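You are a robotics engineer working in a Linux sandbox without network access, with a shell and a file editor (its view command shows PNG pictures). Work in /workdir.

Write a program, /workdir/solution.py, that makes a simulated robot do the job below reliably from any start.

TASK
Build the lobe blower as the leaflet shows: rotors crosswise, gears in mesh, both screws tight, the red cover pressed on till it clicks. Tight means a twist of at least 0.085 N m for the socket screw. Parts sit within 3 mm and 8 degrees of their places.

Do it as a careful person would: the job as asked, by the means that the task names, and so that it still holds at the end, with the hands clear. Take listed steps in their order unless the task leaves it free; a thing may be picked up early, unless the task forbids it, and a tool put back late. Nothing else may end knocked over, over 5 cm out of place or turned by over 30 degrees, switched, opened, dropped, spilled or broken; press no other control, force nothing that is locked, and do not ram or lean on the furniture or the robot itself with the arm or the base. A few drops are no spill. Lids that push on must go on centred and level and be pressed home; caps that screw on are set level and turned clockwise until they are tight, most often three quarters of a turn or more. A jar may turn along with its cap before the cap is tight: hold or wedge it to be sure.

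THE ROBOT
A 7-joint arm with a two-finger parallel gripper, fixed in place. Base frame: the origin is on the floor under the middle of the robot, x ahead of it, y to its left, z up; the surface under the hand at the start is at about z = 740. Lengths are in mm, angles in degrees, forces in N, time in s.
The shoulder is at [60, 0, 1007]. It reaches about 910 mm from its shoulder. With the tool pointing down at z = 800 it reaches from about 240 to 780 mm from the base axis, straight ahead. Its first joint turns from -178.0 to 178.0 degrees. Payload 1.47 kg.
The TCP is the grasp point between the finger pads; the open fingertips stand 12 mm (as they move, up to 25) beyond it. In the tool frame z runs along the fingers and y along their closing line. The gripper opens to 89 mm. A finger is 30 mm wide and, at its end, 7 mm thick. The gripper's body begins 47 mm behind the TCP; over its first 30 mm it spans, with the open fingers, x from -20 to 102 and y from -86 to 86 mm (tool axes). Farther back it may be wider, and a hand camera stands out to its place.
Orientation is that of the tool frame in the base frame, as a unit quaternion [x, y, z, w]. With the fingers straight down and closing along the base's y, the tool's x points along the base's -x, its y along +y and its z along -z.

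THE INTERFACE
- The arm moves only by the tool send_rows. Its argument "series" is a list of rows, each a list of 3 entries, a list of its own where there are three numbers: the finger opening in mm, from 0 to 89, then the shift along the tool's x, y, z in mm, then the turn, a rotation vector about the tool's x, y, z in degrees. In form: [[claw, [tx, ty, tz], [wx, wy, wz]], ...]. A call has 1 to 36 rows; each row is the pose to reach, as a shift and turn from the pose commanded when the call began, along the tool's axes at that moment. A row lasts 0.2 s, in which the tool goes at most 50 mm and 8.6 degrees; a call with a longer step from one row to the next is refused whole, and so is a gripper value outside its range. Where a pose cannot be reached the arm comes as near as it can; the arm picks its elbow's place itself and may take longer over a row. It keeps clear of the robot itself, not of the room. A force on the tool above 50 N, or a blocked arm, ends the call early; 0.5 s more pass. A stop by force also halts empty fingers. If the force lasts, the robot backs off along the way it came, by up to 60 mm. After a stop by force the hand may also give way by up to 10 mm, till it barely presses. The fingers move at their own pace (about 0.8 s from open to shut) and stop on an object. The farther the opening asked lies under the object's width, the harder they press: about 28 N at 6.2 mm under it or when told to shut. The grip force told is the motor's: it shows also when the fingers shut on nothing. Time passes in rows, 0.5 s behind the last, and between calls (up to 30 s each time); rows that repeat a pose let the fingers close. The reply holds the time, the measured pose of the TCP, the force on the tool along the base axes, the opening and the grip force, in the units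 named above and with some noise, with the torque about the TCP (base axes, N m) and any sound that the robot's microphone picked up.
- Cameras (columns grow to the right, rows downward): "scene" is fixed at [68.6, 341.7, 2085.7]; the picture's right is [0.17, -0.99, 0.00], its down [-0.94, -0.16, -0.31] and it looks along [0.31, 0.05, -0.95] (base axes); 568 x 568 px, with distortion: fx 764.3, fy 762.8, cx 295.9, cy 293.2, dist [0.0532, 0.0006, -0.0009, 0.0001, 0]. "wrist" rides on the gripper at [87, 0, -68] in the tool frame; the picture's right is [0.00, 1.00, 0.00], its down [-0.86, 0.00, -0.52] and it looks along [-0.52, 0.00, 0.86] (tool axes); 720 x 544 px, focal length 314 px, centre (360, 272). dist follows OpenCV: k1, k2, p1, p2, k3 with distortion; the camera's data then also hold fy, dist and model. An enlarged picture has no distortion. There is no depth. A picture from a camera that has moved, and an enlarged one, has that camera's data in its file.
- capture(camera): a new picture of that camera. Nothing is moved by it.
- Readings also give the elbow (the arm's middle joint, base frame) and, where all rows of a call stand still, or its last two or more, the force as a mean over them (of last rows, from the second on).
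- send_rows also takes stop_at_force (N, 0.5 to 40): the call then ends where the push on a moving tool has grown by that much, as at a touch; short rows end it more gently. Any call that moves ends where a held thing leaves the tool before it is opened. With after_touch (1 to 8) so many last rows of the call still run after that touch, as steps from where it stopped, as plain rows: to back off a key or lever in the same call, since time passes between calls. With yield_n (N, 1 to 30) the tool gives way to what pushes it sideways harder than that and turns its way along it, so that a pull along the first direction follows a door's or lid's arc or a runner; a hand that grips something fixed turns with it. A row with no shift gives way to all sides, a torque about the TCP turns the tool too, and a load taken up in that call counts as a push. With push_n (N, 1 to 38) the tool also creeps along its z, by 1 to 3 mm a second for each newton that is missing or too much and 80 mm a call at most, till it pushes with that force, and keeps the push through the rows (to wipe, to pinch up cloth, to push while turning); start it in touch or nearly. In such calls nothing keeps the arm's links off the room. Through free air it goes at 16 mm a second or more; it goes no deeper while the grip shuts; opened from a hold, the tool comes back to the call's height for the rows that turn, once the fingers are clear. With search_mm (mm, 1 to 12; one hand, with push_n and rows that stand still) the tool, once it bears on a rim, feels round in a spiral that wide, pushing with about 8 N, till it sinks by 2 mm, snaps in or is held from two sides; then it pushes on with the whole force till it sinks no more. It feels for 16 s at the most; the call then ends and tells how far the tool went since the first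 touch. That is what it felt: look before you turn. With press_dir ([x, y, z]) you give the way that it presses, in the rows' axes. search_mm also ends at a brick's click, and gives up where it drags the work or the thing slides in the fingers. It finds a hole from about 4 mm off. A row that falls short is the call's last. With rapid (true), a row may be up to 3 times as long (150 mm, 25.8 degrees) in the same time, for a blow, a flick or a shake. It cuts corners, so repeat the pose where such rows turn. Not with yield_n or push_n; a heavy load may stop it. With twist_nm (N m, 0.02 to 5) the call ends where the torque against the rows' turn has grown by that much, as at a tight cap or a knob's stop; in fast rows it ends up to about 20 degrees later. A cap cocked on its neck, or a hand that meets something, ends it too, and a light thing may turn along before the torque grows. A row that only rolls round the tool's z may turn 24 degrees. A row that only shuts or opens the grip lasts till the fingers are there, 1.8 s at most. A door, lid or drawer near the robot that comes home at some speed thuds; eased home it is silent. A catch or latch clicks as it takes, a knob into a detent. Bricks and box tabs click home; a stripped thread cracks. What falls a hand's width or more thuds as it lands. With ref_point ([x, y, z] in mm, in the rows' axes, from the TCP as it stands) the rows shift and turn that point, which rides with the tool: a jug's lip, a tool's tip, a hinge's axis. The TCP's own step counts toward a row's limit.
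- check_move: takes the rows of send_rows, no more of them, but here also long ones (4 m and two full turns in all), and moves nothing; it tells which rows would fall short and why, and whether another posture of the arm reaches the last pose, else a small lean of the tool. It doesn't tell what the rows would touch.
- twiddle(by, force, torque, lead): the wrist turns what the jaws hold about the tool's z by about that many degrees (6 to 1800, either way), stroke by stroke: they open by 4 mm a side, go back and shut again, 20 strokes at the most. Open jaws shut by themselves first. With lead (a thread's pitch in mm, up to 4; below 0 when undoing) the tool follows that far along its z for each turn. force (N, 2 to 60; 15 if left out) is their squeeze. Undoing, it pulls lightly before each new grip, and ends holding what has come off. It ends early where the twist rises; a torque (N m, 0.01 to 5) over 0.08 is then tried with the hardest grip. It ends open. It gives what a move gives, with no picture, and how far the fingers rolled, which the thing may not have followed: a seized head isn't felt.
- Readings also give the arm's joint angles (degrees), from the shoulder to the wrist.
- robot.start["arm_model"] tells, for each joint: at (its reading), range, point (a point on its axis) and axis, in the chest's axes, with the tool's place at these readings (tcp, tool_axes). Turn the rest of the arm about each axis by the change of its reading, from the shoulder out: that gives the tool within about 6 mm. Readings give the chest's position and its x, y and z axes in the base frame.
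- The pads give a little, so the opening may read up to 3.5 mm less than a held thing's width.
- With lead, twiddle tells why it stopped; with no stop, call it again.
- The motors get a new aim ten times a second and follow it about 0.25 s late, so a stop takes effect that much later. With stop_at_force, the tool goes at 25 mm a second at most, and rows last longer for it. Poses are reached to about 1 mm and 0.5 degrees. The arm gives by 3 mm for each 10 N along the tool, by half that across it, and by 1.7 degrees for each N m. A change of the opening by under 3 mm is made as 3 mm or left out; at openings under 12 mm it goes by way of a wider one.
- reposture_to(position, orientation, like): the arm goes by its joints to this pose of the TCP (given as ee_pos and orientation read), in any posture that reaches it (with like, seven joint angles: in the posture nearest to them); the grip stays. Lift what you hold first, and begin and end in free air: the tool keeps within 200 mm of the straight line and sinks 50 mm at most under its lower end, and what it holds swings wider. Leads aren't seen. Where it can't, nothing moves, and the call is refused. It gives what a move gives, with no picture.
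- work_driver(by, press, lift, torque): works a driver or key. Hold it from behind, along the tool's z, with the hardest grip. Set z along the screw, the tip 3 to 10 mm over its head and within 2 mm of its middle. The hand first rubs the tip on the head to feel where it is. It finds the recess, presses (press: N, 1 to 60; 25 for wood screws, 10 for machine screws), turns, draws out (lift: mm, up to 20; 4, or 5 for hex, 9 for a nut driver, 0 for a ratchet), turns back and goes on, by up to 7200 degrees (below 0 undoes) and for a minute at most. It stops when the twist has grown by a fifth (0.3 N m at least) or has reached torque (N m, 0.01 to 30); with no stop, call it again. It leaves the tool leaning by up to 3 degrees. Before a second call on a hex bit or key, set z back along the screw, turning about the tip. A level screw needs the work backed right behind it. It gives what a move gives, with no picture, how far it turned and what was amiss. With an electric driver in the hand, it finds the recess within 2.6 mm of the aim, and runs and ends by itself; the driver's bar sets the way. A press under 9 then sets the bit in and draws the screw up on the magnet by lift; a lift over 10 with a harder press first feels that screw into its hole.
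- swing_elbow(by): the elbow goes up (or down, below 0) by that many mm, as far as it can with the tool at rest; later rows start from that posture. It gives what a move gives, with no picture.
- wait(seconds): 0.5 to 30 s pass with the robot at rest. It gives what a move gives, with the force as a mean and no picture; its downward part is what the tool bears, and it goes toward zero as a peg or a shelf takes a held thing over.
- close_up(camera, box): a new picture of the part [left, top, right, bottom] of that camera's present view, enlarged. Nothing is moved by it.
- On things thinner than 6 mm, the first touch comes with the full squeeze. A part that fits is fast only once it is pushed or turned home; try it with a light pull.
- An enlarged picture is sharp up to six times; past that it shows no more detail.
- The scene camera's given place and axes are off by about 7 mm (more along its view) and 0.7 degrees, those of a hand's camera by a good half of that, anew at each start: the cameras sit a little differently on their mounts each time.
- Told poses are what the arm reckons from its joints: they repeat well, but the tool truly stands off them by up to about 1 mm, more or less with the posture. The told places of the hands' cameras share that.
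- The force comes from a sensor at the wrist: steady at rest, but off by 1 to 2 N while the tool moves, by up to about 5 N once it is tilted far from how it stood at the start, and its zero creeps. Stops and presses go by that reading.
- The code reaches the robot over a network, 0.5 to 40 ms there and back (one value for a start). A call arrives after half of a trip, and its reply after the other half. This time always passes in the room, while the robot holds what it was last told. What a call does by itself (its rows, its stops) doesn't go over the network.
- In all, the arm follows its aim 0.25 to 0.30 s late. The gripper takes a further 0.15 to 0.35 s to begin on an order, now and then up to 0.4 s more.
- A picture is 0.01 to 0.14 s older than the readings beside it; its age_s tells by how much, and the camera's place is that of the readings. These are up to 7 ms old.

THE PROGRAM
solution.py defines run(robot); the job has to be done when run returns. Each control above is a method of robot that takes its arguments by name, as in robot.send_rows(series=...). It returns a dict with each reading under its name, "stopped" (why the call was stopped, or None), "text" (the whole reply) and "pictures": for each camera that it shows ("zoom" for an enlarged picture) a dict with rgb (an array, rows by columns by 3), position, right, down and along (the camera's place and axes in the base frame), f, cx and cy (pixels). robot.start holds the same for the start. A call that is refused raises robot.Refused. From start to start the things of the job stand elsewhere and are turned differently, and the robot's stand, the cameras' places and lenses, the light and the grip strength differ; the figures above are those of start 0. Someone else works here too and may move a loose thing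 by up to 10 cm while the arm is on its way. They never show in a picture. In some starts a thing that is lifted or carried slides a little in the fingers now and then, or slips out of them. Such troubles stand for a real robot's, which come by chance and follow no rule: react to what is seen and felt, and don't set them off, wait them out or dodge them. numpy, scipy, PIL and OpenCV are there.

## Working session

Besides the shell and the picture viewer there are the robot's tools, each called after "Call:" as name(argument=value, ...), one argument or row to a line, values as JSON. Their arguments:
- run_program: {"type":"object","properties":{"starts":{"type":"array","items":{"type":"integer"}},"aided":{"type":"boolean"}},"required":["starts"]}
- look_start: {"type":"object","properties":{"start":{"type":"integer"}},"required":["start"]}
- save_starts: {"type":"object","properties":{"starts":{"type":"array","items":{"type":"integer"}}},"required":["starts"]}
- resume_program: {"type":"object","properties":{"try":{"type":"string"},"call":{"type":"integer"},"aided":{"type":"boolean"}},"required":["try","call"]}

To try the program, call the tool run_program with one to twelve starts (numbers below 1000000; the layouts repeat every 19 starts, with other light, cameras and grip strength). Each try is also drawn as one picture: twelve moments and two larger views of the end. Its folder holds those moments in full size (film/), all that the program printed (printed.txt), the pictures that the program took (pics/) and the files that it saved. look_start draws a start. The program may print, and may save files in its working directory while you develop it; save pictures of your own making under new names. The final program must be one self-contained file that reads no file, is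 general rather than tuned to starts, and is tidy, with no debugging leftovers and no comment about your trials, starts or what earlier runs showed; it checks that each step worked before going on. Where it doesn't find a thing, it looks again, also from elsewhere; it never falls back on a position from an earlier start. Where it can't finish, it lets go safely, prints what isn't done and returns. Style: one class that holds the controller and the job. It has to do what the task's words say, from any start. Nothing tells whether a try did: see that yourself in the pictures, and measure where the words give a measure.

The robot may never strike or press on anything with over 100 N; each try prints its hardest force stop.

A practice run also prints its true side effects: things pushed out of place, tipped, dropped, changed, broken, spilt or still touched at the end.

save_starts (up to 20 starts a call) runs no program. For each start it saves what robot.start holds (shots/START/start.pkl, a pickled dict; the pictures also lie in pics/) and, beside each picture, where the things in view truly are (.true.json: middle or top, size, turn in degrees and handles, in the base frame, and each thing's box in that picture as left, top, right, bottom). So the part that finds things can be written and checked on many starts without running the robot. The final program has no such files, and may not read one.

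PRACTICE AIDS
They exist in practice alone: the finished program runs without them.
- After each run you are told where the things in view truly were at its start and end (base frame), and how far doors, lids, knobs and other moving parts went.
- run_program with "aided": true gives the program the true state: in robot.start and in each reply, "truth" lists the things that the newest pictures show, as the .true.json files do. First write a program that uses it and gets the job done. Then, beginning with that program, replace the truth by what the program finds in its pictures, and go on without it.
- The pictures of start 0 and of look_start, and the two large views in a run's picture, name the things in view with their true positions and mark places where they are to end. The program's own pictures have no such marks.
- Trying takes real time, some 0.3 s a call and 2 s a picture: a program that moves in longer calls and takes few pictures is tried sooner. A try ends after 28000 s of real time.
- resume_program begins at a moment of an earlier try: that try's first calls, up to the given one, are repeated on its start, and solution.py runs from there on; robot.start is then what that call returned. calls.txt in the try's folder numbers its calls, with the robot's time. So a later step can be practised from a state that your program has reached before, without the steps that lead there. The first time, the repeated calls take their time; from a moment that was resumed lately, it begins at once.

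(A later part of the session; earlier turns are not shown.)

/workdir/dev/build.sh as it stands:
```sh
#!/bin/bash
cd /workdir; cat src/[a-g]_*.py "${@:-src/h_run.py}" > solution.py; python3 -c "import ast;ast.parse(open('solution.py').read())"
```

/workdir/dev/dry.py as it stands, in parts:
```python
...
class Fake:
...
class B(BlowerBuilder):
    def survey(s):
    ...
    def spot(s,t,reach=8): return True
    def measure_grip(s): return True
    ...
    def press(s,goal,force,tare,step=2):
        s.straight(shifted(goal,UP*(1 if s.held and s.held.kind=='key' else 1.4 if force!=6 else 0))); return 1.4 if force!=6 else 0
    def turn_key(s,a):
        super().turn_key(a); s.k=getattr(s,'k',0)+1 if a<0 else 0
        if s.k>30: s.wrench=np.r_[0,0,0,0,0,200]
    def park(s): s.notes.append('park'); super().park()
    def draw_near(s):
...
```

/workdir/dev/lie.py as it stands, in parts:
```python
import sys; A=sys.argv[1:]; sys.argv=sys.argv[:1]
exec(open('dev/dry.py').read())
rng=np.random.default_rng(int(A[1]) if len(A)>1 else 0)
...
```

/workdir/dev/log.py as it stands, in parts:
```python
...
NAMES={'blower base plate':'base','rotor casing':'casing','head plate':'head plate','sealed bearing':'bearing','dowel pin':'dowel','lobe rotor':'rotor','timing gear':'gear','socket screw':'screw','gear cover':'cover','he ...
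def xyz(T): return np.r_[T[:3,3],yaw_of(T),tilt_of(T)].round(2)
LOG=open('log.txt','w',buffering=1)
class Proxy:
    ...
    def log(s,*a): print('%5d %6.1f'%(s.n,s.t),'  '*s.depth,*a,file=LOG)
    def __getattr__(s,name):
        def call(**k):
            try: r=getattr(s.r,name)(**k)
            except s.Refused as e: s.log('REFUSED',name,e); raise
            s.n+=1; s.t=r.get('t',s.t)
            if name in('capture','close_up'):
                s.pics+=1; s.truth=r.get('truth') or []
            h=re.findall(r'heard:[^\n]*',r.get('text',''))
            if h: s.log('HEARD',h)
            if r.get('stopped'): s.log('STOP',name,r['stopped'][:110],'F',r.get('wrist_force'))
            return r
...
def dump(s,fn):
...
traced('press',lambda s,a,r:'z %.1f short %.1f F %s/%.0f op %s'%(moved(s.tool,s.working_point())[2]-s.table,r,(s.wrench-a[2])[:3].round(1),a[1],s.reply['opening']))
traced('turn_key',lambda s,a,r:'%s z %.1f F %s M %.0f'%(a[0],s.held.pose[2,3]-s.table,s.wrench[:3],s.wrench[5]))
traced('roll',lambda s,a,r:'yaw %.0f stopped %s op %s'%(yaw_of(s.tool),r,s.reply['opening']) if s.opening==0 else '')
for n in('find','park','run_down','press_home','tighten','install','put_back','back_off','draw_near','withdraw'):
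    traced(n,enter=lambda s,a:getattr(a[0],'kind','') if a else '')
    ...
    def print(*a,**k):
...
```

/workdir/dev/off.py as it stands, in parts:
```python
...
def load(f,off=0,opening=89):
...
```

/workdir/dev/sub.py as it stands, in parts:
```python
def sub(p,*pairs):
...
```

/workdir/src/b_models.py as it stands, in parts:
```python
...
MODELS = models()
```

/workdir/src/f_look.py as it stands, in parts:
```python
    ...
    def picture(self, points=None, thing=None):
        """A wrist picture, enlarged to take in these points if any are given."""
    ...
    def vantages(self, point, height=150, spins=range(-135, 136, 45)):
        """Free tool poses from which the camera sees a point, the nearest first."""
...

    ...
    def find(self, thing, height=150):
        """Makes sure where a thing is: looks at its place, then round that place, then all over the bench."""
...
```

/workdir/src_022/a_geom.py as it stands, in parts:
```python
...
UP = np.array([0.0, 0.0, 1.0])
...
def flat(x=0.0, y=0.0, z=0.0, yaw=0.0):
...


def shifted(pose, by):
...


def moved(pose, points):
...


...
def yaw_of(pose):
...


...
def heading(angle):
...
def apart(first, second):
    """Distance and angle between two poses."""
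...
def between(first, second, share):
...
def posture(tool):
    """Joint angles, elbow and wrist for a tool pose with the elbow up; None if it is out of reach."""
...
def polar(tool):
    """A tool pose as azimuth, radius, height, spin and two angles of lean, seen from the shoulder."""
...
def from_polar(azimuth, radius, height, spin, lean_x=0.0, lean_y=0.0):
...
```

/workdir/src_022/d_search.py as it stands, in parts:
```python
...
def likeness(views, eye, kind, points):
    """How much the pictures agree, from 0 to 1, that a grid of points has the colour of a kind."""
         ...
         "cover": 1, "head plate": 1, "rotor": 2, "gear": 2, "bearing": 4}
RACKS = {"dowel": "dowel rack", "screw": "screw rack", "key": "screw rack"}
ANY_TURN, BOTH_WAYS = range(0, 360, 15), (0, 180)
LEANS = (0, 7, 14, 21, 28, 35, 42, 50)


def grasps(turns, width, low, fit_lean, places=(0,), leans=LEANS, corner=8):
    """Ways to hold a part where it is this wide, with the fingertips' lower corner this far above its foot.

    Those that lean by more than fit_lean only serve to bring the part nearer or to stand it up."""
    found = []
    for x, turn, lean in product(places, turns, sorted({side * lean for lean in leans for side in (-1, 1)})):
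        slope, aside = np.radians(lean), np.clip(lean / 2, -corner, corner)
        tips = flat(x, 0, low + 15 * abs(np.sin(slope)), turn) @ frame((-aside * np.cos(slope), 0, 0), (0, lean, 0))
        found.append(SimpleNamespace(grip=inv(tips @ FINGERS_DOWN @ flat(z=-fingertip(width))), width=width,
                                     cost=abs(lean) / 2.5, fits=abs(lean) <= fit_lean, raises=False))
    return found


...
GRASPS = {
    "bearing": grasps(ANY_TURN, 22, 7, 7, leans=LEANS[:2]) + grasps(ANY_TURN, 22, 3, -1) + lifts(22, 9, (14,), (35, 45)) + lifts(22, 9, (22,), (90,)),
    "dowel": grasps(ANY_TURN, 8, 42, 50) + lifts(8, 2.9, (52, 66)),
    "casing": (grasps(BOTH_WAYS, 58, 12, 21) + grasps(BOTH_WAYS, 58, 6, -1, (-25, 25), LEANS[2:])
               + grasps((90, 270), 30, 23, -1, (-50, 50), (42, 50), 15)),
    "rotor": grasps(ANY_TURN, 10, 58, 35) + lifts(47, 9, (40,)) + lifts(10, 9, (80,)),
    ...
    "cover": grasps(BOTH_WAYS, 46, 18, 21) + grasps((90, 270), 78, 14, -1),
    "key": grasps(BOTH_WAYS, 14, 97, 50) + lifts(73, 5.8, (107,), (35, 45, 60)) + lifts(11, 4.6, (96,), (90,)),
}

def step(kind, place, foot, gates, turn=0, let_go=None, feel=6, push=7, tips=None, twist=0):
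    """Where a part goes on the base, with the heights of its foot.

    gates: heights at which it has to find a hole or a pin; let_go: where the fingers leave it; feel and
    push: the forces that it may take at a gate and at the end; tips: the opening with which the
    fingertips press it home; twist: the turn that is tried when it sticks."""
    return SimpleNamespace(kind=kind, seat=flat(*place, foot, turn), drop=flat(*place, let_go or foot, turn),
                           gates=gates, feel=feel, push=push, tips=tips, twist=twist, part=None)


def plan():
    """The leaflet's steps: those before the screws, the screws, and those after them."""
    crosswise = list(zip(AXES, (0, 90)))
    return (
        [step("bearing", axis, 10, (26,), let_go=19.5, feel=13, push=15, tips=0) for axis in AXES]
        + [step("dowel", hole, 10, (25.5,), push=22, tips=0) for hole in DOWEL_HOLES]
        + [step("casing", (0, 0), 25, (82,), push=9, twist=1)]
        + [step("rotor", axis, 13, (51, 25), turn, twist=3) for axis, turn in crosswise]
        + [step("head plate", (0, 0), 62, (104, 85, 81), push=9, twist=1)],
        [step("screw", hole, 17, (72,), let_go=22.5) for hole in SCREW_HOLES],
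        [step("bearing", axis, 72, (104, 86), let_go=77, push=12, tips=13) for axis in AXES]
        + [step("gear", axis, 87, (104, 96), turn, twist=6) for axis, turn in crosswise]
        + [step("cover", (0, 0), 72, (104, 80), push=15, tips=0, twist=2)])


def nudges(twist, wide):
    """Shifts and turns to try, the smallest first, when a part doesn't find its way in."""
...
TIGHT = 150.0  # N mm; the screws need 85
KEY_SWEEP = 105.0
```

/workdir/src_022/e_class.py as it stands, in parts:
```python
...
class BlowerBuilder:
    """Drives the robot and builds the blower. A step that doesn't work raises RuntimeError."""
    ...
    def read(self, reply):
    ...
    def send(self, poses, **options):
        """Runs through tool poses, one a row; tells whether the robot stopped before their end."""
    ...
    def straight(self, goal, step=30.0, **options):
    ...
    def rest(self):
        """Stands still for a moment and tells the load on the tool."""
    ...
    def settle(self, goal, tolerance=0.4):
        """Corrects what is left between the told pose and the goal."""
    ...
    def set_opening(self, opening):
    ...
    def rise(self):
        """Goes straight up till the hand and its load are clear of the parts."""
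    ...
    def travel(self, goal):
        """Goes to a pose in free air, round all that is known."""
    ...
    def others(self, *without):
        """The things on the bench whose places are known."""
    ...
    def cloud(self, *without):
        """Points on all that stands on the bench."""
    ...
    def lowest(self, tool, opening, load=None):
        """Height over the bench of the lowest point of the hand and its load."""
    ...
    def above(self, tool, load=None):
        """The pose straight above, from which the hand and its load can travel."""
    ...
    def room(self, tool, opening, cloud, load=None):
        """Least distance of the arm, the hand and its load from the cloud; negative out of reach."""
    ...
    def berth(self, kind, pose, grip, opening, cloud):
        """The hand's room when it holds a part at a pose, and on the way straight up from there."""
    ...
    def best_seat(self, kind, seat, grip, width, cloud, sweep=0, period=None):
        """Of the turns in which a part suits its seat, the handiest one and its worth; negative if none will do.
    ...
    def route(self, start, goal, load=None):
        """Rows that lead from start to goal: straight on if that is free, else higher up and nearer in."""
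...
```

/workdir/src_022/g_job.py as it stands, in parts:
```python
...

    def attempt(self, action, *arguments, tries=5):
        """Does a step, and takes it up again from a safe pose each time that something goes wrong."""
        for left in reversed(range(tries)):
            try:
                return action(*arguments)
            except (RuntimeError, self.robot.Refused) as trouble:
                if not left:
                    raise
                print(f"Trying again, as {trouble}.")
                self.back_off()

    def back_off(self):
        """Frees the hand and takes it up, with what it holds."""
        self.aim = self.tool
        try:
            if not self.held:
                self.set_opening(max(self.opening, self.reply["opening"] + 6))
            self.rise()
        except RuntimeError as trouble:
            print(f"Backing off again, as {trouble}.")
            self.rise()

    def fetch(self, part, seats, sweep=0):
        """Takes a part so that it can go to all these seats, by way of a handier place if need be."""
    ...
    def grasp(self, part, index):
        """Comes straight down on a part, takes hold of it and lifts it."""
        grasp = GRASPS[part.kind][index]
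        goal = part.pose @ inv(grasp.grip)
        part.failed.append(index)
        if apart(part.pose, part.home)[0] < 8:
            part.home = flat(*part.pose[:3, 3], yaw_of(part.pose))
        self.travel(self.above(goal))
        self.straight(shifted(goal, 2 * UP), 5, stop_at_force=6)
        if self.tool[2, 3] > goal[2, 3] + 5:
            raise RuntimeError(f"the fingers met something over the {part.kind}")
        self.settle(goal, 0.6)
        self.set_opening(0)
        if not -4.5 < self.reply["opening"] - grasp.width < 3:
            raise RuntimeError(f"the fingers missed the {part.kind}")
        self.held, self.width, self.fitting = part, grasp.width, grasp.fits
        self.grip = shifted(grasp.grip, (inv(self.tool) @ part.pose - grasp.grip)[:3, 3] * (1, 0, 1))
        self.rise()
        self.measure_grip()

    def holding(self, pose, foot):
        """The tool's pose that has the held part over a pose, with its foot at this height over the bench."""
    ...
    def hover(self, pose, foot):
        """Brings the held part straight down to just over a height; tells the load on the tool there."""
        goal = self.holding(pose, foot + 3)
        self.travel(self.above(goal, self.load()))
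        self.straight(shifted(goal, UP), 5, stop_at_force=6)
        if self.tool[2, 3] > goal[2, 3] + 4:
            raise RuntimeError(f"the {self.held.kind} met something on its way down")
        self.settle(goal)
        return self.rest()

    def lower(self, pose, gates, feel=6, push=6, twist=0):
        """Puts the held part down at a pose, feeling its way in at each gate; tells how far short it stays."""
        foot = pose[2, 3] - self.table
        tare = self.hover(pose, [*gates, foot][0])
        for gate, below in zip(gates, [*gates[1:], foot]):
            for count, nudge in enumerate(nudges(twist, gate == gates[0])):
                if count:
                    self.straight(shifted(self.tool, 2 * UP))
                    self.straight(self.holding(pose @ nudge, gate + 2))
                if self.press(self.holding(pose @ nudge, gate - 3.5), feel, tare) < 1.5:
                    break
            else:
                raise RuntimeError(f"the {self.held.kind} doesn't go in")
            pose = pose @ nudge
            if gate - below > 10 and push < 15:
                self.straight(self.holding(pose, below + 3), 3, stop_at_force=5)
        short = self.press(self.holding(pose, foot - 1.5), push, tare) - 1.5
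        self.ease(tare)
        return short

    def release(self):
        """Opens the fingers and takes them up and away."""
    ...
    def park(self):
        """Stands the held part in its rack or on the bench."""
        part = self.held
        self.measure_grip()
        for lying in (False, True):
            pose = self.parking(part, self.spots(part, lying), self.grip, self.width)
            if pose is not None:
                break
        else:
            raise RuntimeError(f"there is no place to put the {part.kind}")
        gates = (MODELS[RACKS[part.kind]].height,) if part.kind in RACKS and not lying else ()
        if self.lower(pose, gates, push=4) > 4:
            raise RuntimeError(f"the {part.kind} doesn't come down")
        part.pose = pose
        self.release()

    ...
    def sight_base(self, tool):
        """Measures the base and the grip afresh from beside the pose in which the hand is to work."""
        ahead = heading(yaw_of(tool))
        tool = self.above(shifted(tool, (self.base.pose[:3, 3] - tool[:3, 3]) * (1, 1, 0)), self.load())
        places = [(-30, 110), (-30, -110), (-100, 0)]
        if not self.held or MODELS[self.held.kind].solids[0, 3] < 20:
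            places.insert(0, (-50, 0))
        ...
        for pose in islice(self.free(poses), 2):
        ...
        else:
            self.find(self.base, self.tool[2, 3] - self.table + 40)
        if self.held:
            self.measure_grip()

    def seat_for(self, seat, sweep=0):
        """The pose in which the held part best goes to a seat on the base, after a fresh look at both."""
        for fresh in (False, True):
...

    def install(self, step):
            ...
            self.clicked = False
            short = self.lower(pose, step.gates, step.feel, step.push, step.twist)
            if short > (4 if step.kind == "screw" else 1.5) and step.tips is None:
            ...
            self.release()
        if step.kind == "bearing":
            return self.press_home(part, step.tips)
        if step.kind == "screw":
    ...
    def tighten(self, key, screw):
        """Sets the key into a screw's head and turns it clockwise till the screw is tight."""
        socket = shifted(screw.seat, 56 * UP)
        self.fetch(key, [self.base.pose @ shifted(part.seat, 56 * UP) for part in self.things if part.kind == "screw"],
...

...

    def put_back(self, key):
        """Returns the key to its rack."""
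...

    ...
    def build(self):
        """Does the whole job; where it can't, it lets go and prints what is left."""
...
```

```bash
cd /workdir; python3 - <<'E'
exec(open('dev/sub.py').read())
sub('src/d_search.py',
('''def grasps(turns, width, low, fit_lean, places=(0,), leans=LEANS, corner=8):
    """Ways to hold a part where it is this wide, with the fingertips' lower corner this far above its foot.

    Those that lean by more than fit_lean only serve to bring the part nearer or to stand it up."""
''','''def grasps(turns, width, low, fit_lean, places=(0,), leans=LEANS, corner=8, back_lean=50):
    """Ways to hold a part where it is this wide, with the fingertips' lower corner this far above its foot.

    Those that lean by more than fit_lean, or by more than back_lean with the camera on top, only serve to
    bring the part nearer."""
'''),
("fits=abs(lean) <= fit_lean, raises=False","fits=abs(lean) <= fit_lean and lean >= -back_lean, raises=False"),
('grasps(BOTH_WAYS, 14, 97, 50)','grasps(BOTH_WAYS, 14, 96, 50, back_lean=7)'),
('''def step(kind, place, foot, gates, turn=0, let_go=None, feel=6, push=7, tips=None, twist=0):''',
'''def step(kind, place, foot, gates, turn=0, let_go=None, feel=6, push=7, tips=None, twist=0, entry=0):'''),
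('''the turn that is tried when it sticks."""''','''the turn that is tried when it sticks; entry: how far along the base it
    is held off its place at the first gate, where that gives it more room."""'''),
("twist=twist, part=None","twist=twist, entry=entry, part=None"),
('step("bearing", axis, 10, (26,), let_go=19.5,','step("bearing", axis, 10, (27,), let_go=21.5,'),
('step("dowel", hole, 10, (25.5,),','step("dowel", hole, 10, (26.8,), feel=8,'),
('(51, 25), turn, twist=3)','(51, 25), turn, feel=4, twist=3, entry=1.5)'),
('(104, 80), push=15','(104, 81), push=15'),
('''RACKS = {"dowel": "dowel rack", "screw": "screw rack", "key": "screw rack"}
''','''RACKS = {"dowel": "dowel rack", "screw": "screw rack", "key": "screw rack"}
HOLES = {"dowel": "dowel hole", "screw": "screw hole", "key": "screw hole"}
'''))
sub('src/g_job.py',
('''    def attempt(self, action, *arguments, tries=5):
        """Does a step, and takes it up again from a safe pose each time that something goes wrong."""
        for left in reversed(range(tries)):
            try:
                return action(*arguments)
            except (RuntimeError, self.robot.Refused) as trouble:
                if not left:
                    raise
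                print(f"Trying again, as {trouble}.")
                self.back_off()
''','''    def attempt(self, action, *arguments, tries=7):
        """Does a step, and takes it up again from a safe pose each time that something goes wrong."""
        for count in range(1, tries + 1):
            try:
                if count > 1:
                    self.back_off()
                if count == 4:
                    self.review()
                return action(*arguments)
            except (RuntimeError, self.robot.Refused) as trouble:
                if count == tries:
                    raise
                print(f"Trying again, as {trouble}.")

    def review(self):
        """Looks at all loose things again, as any of them may have been moved."""
        if self.held:
            self.park()
        for thing in self.others():
            if thing.kind in GRASPS and thing.seat is None:
                self.find(thing)
'''),
('''        try:
            if not self.held:
                self.set_opening(max(self.opening, self.reply["opening"] + 6))
            self.rise()
        except RuntimeError as trouble:
            print(f"Backing off again, as {trouble}.")
            self.rise()
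''','''        if not self.held:
            self.set_opening(max(self.opening, self.reply["opening"] + 6))
        self.rise()
'''),
('''        goal = self.holding(pose, foot + 3)
        self.travel(self.above(goal, self.load()))
        self.straight(shifted(goal, UP), 5, stop_at_force=6)
        if self.tool[2, 3] > goal[2, 3] + 4:
            raise RuntimeError(f"the {self.held.kind} met something on its way down")
        self.settle(goal)
        return self.rest()
''','''        self.travel(self.above(self.holding(pose, foot + 9), self.load()))
        self.descend(self.holding(pose, foot + 9))
        self.measure_grip()
        self.descend(self.holding(pose, foot + 4))
        self.settle(self.holding(pose, foot + 3))
        return self.rest()

    def descend(self, goal):
        """Goes straight to a pose near the parts, ready to stop at a touch."""
        if self.straight(goal, 5, stop_at_force=6) and apart(self.tool, goal)[0] > 3:
            raise RuntimeError("the hand met something on its way down")
'''),
('''        self.straight(shifted(goal, 2 * UP), 5, stop_at_force=6)
        if self.tool[2, 3] > goal[2, 3] + 5:
            raise RuntimeError(f"the fingers met something over the {part.kind}")
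''','''        self.descend(shifted(goal, 2 * UP))
'''),
('''    def lower(self, pose, gates, feel=6, push=6, twist=0):''','''    def lower(self, pose, gates, feel=6, push=6, twist=0, entry=np.zeros(3)):'''),
('''        tare = self.hover(pose, [*gates, foot][0])
        for gate, below in zip(gates, [*gates[1:], foot]):
            for count, nudge in enumerate(nudges(twist, gate == gates[0])):
                if count:
                    self.straight(shifted(self.tool, 2 * UP))
                    self.straight(self.holding(pose @ nudge, gate + 2))
                if self.press(self.holding(pose @ nudge, gate - 3.5), feel, tare) < 1.5:
                    break
            else:
                raise RuntimeError(f"the {self.held.kind} doesn't go in")
            pose = pose @ nudge
''','''        tare = self.hover(shifted(pose, entry), [*gates, foot][0])
        for gate, below in zip(gates, [*gates[1:], foot]):
            for nudge in nudges(twist, gate == gates[0]):
                aim = shifted(pose @ nudge, entry * (gate == gates[0]))
                self.straight(self.holding(aim, self.held.pose[2, 3] - self.table))
                if self.press(self.holding(aim, gate - 4.5), feel, tare) < 1:
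                    break
                self.straight(shifted(self.tool, 2.5 * UP))
            else:
                raise RuntimeError(f"the {self.held.kind} doesn't go in")
            pose = pose @ (flat(*nudge[:3, 3]) if self.held.kind in ("rotor", "gear") else nudge)
'''),
('''        if self.lower(pose, gates, push=4) > 4:
''','''        if gates:
            hole = SimpleNamespace(kind=HOLES[part.kind], pose=flat(*pose[:2, 3], self.table + gates[0]))
            self.travel(self.above(pose @ inv(self.grip), self.load()))
            self.spot(hole)
            pose = shifted(pose, (hole.pose - pose)[:3, 3] * (1, 1, 0))
        if self.lower(pose, gates, push=4) > 4:
'''),
('''        """Measures the base and the grip afresh''','''        """Measures the base afresh'''),
('''            self.find(self.base, self.tool[2, 3] - self.table + 40)
        if self.held:
            self.measure_grip()
''','''            self.find(self.base, self.tool[2, 3] - self.table + 40)
'''),
("after a fresh look at both.","after a fresh look at the base."),
("step.feel, step.push, step.twist)","step.feel, step.push, step.twist, step.entry * self.base.pose[:3, 0])"),
('''        if step.kind == "bearing":
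            return''','''        if step.kind in ("bearing", "dowel"):
            return'''),
('''        try:
            self.back_off()
            if self.held:
                self.attempt(self.park, tries=2)
            self.straight(shifted(self.tool, 60 * UP))
        except (RuntimeError, self.robot.Refused) as trouble:
            print(f"The hand stays where it is, as {trouble}.")
''','''        for action in (self.back_off, self.park, self.back_off, self.park, self.set_down):
            try:
                if self.held or action == self.back_off:
                    action()
            except (RuntimeError, self.robot.Refused) as trouble:
                print(f"Letting go another way, as {trouble}.")
        self.straight(shifted(self.tool, 60 * UP))

    def set_down(self):
        """Lets the held part go on whatever is under it."""
        self.aim = self.tool
        self.straight(shifted(self.tool, -self.lowest(self.tool, self.width, self.load()) * UP), 5, stop_at_force=4)
        self.release()
'''))
s=open('src/g_job.py').read(); i=s.index('        socket = shifted(screw.seat, 56 * UP)'); j=s.index('    def put_back')
s=s[:i]+'''        sockets = [self.base.pose @ shifted(part.seat, 56 * UP) for part in self.things if part.kind == "screw"]
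        self.fetch(key, sockets, KEY_SWEEP)
        seat = self.seat_for(shifted(screw.seat, 56 * UP), KEY_SWEEP)
        for nudge in [np.eye(4)] + nudges(0, False):
            tare = self.hover(seat @ nudge, 77)
            self.press(self.holding(seat @ nudge, 70), 6, tare, 1.5)
            tight = self.stroke()
            self.straight(shifted(self.aim, 10 * UP), 4)
            if tight:
                return self.rise()
        raise RuntimeError("the key doesn't take the screw")

    def stroke(self):
        """Turns the key clockwise through its sweep; tells whether it met a tight screw.

        The sensor's zero wanders as the hand turns, so a twist counts only if it falls off on the way back."""
        free, turned = self.turn_key(0), 0
        while turned < KEY_SWEEP:
            peak, turned = self.turn_key(-4), turned + 4
            if peak - free > TIGHT:
                free, last = peak, np.inf
                while last - free > 15:
                    last, free, turned = free, self.turn_key(4), turned - 4
                    if peak - free > 0.75 * TIGHT:
                        return True
        self.turn_key(4)
        return False

    def turn_key(self, angle):
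        """Turns the key about its bit and tells the twist on it."""
        axis = flat(*self.held.pose[:3, 3])
        goal = axis @ flat(yaw=angle) @ inv(axis) @ self.aim
        self.send([between(self.aim, goal, 0.5)] + [goal] * 3)
        return self.wrench[5] + np.cross(self.tool[:3, 3] - axis[:3, 3], self.wrench[:3])[2]

'''+s[j:]
open('src/g_job.py','w').write(s)
sub('dev/dry.py',("""        super().turn_key(a); s.k=getattr(s,'k',0)+1 if a<0 else 0
        if s.k>30: s.wrench=np.r_[0,0,0,0,0,200]
""","""        super().turn_key(a); s.k=getattr(s,'k',0)+1 if a<0 else 0
        return 200*(s.k>24)
"""),("s.straight(shifted(goal,UP*(1 if s.held and s.held.kind=='key' else 1.4 if force!=6 else 0))); return 1.4 if force!=6 else 0","s.straight(shifted(goal,UP*(3 if s.held and s.held.kind=='key' and step==1.5 else .9))); return .9"))
sub('dev/log.py',("z %.1f F %s M %.0f'%(a[0],s.held.pose[2,3]-s.table,s.wrench[:3],s.wrench[5]))","z %.1f F %s M %.0f'%(a[0],s.held.pose[2,3]-s.table,s.wrench[:3],r))"),
("            s.n+=1; s.t=r.get('t',s.t)\n","            s.n+=1; s.t=r.get('t',s.t)\n            if s.t>CAP: raise KeyError('time cap')\n"),("LOG=open(","CAP=3000\nLOG=open("),("'draw_near','withdraw')","'draw_near','withdraw','review')"))
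E
(python3 dev/dry.py 0 1 2 3 4 5 6 7 8 > /tmp/a.txt 2>&1 & python3 dev/dry.py 9 10 11 12 13 14 15 16 17 18 > /tmp/b.txt 2>&1; wait; cat /tmp/a.txt /tmp/b.txt | cut -c1-220)
```

```text
L 0 The blower is built.
    bea7 bea21! park bea dow dow cas21 rot rot hea scr scr7 key21 park bea bea35! park bea gea gea cov sim 1019 cpu 16 bad 0
L 1 The blower is built.
    bea bea dow dow cas42! park cas rot7 rot hea scr scr7 key21 park bea bea gea gea cov sim 1034 cpu 14 bad 0
L 2 The blower is built.
    bea bea dow dow cas rot rot hea scr scr key7 park bea bea gea gea cov sim 950 cpu 15 bad 0
L 3 The blower is built.
    bea bea dow dow cas rot rot7 hea scr scr7 key28 park bea bea gea gea cov sim 956 cpu 14 bad 0
L 4 The blower is built.
    bea bea dow dow cas rot rot hea scr scr key park bea bea gea gea cov21! park cov sim 1007 cpu 15 bad 0
L 5 The blower is built.
    bea bea dow dow cas rot rot hea scr scr key park bea bea gea gea cov sim 962 cpu 14 bad 0
L 6 The blower is built.
    bea bea dow dow cas rot rot hea scr scr key park bea bea14! park bea gea gea cov sim 1024 cpu 14 bad 0
L 7 The blower is built.
    bea bea dow dow cas rot rot7 hea scr scr key park bea bea gea gea cov sim 947 cpu 14 bad 0
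L 8 The blower is built.
    bea bea dow dow cas rot rot hea scr scr7 key21 park bea bea21! park bea gea gea7 cov7 sim 1010 cpu 16 bad 0
L 9 The blower is built.
    bea bea dow dow cas rot rot hea scr scr key7 park bea bea gea gea cov sim 937 cpu 13 bad 0
L 10 The blower is built.
    bea bea dow dow cas rot rot hea scr scr key park bea bea gea gea cov sim 967 cpu 14 bad 0
L 11 The blower is built.
    bea bea dow dow cas rot rot hea scr scr key park bea bea gea gea cov sim 965 cpu 14 bad 0
L 12 The blower is built.
    bea7 bea dow dow cas21 rot rot35 hea scr7 scr14 key28 park bea bea gea gea cov sim 954 cpu 15 bad 0
L 13 Trying again, as the key couldn't be taken.
Trying again, as the key couldn't be taken.
Trying again, as the key couldn't be taken.
Trying again, as the key couldn't be taken.
Trying again, as the key couldn't be taken.
Trying again, as the key couldn't be taken.
Giving up, as the key couldn't be taken. Not done: tighten a screw, tighten a screw, put the key back, fit a bearing, fit a bearing, fit a gear, fit a gear, fit a cover.
    bea bea dow dow cas slide42 rot rot hea scr7 scr14 key60! park key60! park key60! park key60! park key60! park key60! park key60! park key60! park key60! park key60! park key60! park key60! park key60! park key60! pa
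L 14 The blower is built.
    bea bea dow dow cas21 rot rot hea scr scr key park bea bea gea14! park gea gea14! park gea cov sim 998 cpu 15 bad 0
L 15 The blower is built.
    bea bea dow dow cas rot rot hea scr scr key park bea bea gea gea cov sim 1012 cpu 14 bad 0
L 16 The blower is built.
    bea bea dow dow cas rot rot hea scr scr key7 park bea bea14! park bea gea gea cov sim 1038 cpu 15 bad 0
L 17 The blower is built.
    bea bea dow dow cas rot7 rot hea scr scr7 key28 park bea bea gea gea cov sim 985 cpu 13 bad 0
L 18 The blower is built.
    bea bea dow dow cas rot rot14 hea scr scr key park bea bea gea gea cov sim 992 cpu 12 bad 0
```

```bash
cd /workdir; cat > dev/d13.py <<'E'
import sys; L=sys.argv[1:]; sys.argv=sys.argv[:1]
exec(open('dev/dry.py').read())
class C(B):
    def tighten(s,key,screw):
        seats=[s.base.pose @ shifted(p.seat, 56 * UP) for p in s.things if p.kind == "screw"]; cloud=s.cloud(key)
        print('key',polar(key.pose)[:2],yaw_of(key.pose),[polar(x)[:2] for x in seats])
        for g in GRASPS['key']:
            t=key.pose@inv(g.grip); a=posture(t)
            if a: print(round(np.degrees(np.arcsin(-t[2,0]))),g.fits,a.joints.round(),round(s.berth('key',key.pose,g.grip,30,cloud),1),[[round(s.best_seat('key',x,g.grip,14,cloud,sw)[0],1) for x in seats] for sw in (105,75)])
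        raise SystemExit
i=int(L[0]); R=Fake(i); b=C(R); R.b=b; b.i=i; b.notes=[]; b.build()
E
python3 dev/d13.py 13
```

```text
key [ 11.15 767.59] 45.00000000000001 [array([ 33.6 , 604.59]), array([ 26.04, 675.53])]
-50 False [  6.  45.   0.  82.  72.  30. -97.] 30.0 [[-1.0, -1.0], [np.float64(5.1), -1.0]]
-42 False [  7.  46.   0.  79.  53.  31. -79.] 30.0 [[-1.0, -1.0], [np.float64(6.2), -1.0]]
-35 False [  7.  48.   0.  74.  37.  36. -64.] 30.0 [[np.float64(6.5), np.float64(7.0)], [np.float64(6.8), np.float64(7.0)]]
-28 False [  7.  51.   0.  66.  25.  43. -53.] 30.0 [[np.float64(7.2), np.float64(7.4)], [np.float64(7.2), np.float64(7.4)]]
-21 False [  8.  57.   0.  53.  15.  54. -44.] -99.0 [[np.float64(7.5), np.float64(7.6)], [np.float64(7.6), np.float64(7.7)]]
21 True [  8.  57.   0.  53.  15.  54. 136.] -99.0 [[np.float64(7.1), -1.0], [np.float64(7.3), np.float64(7.2)]]
28 True [  7.  51.   0.  66.  25.  43. 127.] 30.0 [[-1.0, -1.0], [np.float64(6.9), np.float64(6.9)]]
35 True [  7.  48.   0.  74.  37.  36. 116.] 30.0 [[-1.0, -1.0], [np.float64(6.6), np.float64(6.3)]]
42 True [  7.  46.   0.  79.  53.  31. 101.] 30.0 [[-1.0, -1.0], [np.float64(6.2), -1.0]]
50 True [ 6. 45.  0. 82. 72. 30. 83.] 30.0 [[-1.0, -1.0], [np.float64(5.3), -1.0]]
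35 False [ 20.  57.   0.  56. -38.  57. -96.] 30.0 [[-1.0, -1.0], [np.float64(6.6), np.float64(6.1)]]
-35 False [ 20.  57.   0.  56. -38.  57.  84.] 30.0 [[-1.0, np.float64(6.8)], [np.float64(6.7), np.float64(6.8)]]
45 False [ 22.  56.   0.  62. -53.  55. -84.] 30.0 [[-1.0, -1.0], [-1.0, -1.0]]
-45 False [ 22.  56.   0.  62. -53.  55.  96.] 30.0 [[-1.0, -1.0], [-1.0, -1.0]]
60 False [ 25.  58.   0.  65. -73.  58. -67.] 11.1 [[-1.0, -1.0], [-1.0, -1.0]]
-60 False [ 25.  58.   0.  65. -73.  58. 113.] 30.0 [[-1.0, -1.0], [-1.0, -1.0]]
90 False [  30.   72.    0.   59. -100.   79.  -48.] -99.0 [[-1.0, -1.0], [-1.0, -1.0]]
-90 False [  30.   72.    0.   59. -100.   79.  132.] -46.0 [[-1.0, -1.0], [-1.0, -1.0]]
```

```bash
cd /workdir; sed -i 's/^KEY_SWEEP = 105.0/KEY_SWEEP = 76.0/' src/d_search.py; python3 dev/dry.py 13 3 | cut -c1-200
cat > dev/x8.py <<'E'

def run(robot):
    s=BlowerBuilder(Proxy(robot)); R=s.robot; rng=np.random.default_rng(int(abs(robot.start['pictures']['wrist']['rgb'].astype(int).sum()))); OUT=open('drops.pkl','wb')
    try: s.survey()
    except Exception: traceback.print_exc(file=LOG); return
    pickle.dump(dict(kind='overview',last=R.pics,n=len(s.overview)),OUT)
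    for kind in rng.permutation(['gear','cover','head plate','casing','key','rotor','screw','dowel','bearing']):
        try:
            part=min((t for t in s.others() if t.kind==kind),key=lambda t:polar(t.pose)[1]+rng.uniform(0,150))
            s.opening=89.; s.fetch(part,[flat(*from_polar(polar(part.pose)[0],520,800,0)[:3,3])])
            goal=s.above(shifted(s.tool,(s.base.pose[:3,3]-s.tool[:3,3])*(1,1,0)*rng.uniform(.1,.8)),s.load())
            lean=rng.choice([0,0,30,55,80]) if kind in('gear','cover','head plate','casing','bearing') else rng.choice([0,15])
            az,r,z=polar(goal)[:3]
            for _ in range(20):
                a=rng.uniform(0,360); g=from_polar(az,min(r,660),z,polar(goal)[3],*(lean*heading(a)[:2])); g=s.above(g,s.load()); route=s.route(s.tool,g,s.load()) if posture(g) else None
                if route: break
            if not route: route=[s.tool]*3
            k=max(len(route)-4,1); s.send(route[:k]); place=s.held.pose[:3,3].copy(); s.held=None; s.opening=min(s.width+25,89.); s.send(route[k:]+route[-1:]*4)
            place=moved(s.tool,(0,0,0))
        except (RuntimeError,R.Refused,ValueError) as e:
            R.log('SKIP',kind,e)
            if not part.lost:
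                if s.held: s.held=None; s.set_opening(89); part.lost=True
                s.back_off(); continue
            place=part.pose[:3,3].copy(); lean=-1
        try:
            part.lost=True; part.pose=flat(*place[:2],s.table); s.opening=89.; s.back_off(); views=[]; first=R.pics+1; seen=[]
            for spin in (-100, 0, 100):
                for pose in islice(s.vantages(part.pose[:3,3], 250, (spin, spin + 30, spin - 30)), 1):
                    s.travel(pose); views.append(s.picture()); seen+=R.truth
            wide=list(range(first,R.pics+1))
            if kind=='key':
                g=np.stack(np.meshgrid(np.arange(-200,200,3.)+place[0],np.arange(-200,200,3.)+place[1],[s.table+12]),-1)[:,:,0]
                L=cv2.blur(likeness(views,s.eye,'key',g),(7,7)); c=g.reshape(-1,3)[L.argmax()]; true=None; size=150
            else:
                L=[x for x in seen if NAMES.get(x['name'])==kind and all(norm(np.array(x['centre'][:2])-t.pose[:2,3])>8 for t in s.others() if t.kind==kind)]
                true=min(L,key=lambda x:norm(np.array(x['centre'])-place)) if L else None
                if true is None: R.log('GONE',kind); continue
                c=np.array(true['centre']); size=MODELS[kind].size
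            c=c+np.r_[rng.normal(0,3,2),0]; first=R.pics+1; seen=[]
            for spin in (100, 0, -100):
                for pose in islice(s.vantages(c, 150, (spin, spin + 30, spin - 30)), 1):
                    s.travel(pose); s.picture(np.array([c+(size/2+15)*heading(a) for a in range(0,360,45)]),part); seen+=R.truth
            R.log('DROP',kind,lean,true)
            pickle.dump(dict(kind=kind,lean=lean,place=place,centre=c,true=true,seen=seen,wide=wide,close=list(range(first,R.pics+1)),index=[t is part for t in s.things].index(True),state={k:v for k,v in s.__dict__.items() if k not in('robot','reply','overview')}),OUT); OUT.flush()
        except (RuntimeError,R.Refused) as e: R.log('SKIP2',kind,e)
    R.log('END')
E
dev/build.sh dev/log.py dev/x8.py
```

```text
L 13 Trying again, as the key doesn't take the screw.
Trying again, as the key doesn't take the screw.
Trying again, as the key doesn't take the screw.
Trying again, as the key doesn't take the screw.
Trying again, as the key doesn't take the screw.
Trying again, as the key doesn't take the screw.
Giving up, as the key doesn't take the screw. Not done: tighten a screw, tighten a screw, put the key back, fit a bearing, fit a bearing, fit a gear, fit a gear, fit a cover.
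    bea bea dow dow cas slide42 rot rot hea scr7 scr14 key35 park key35 park sim 2850 cpu 22 bad 0
L 3 Trying again, as the key doesn't take the screw.
Trying again, as the key doesn't take the screw.
Trying again, as the key doesn't take the screw.
Trying again, as the key doesn't take the screw.
Trying again, as the key doesn't take the screw.
Trying again, as the key doesn't take the screw.
Giving up, as the key doesn't take the screw. Not done: tighten a screw, tighten a screw, put the key back, fit a bearing, fit a bearing, fit a gear, fit a gear, fit a cover.
    bea bea dow dow cas rot rot7 hea scr scr7 key28 park key28 park sim 2823 cpu 24 bad 0
```

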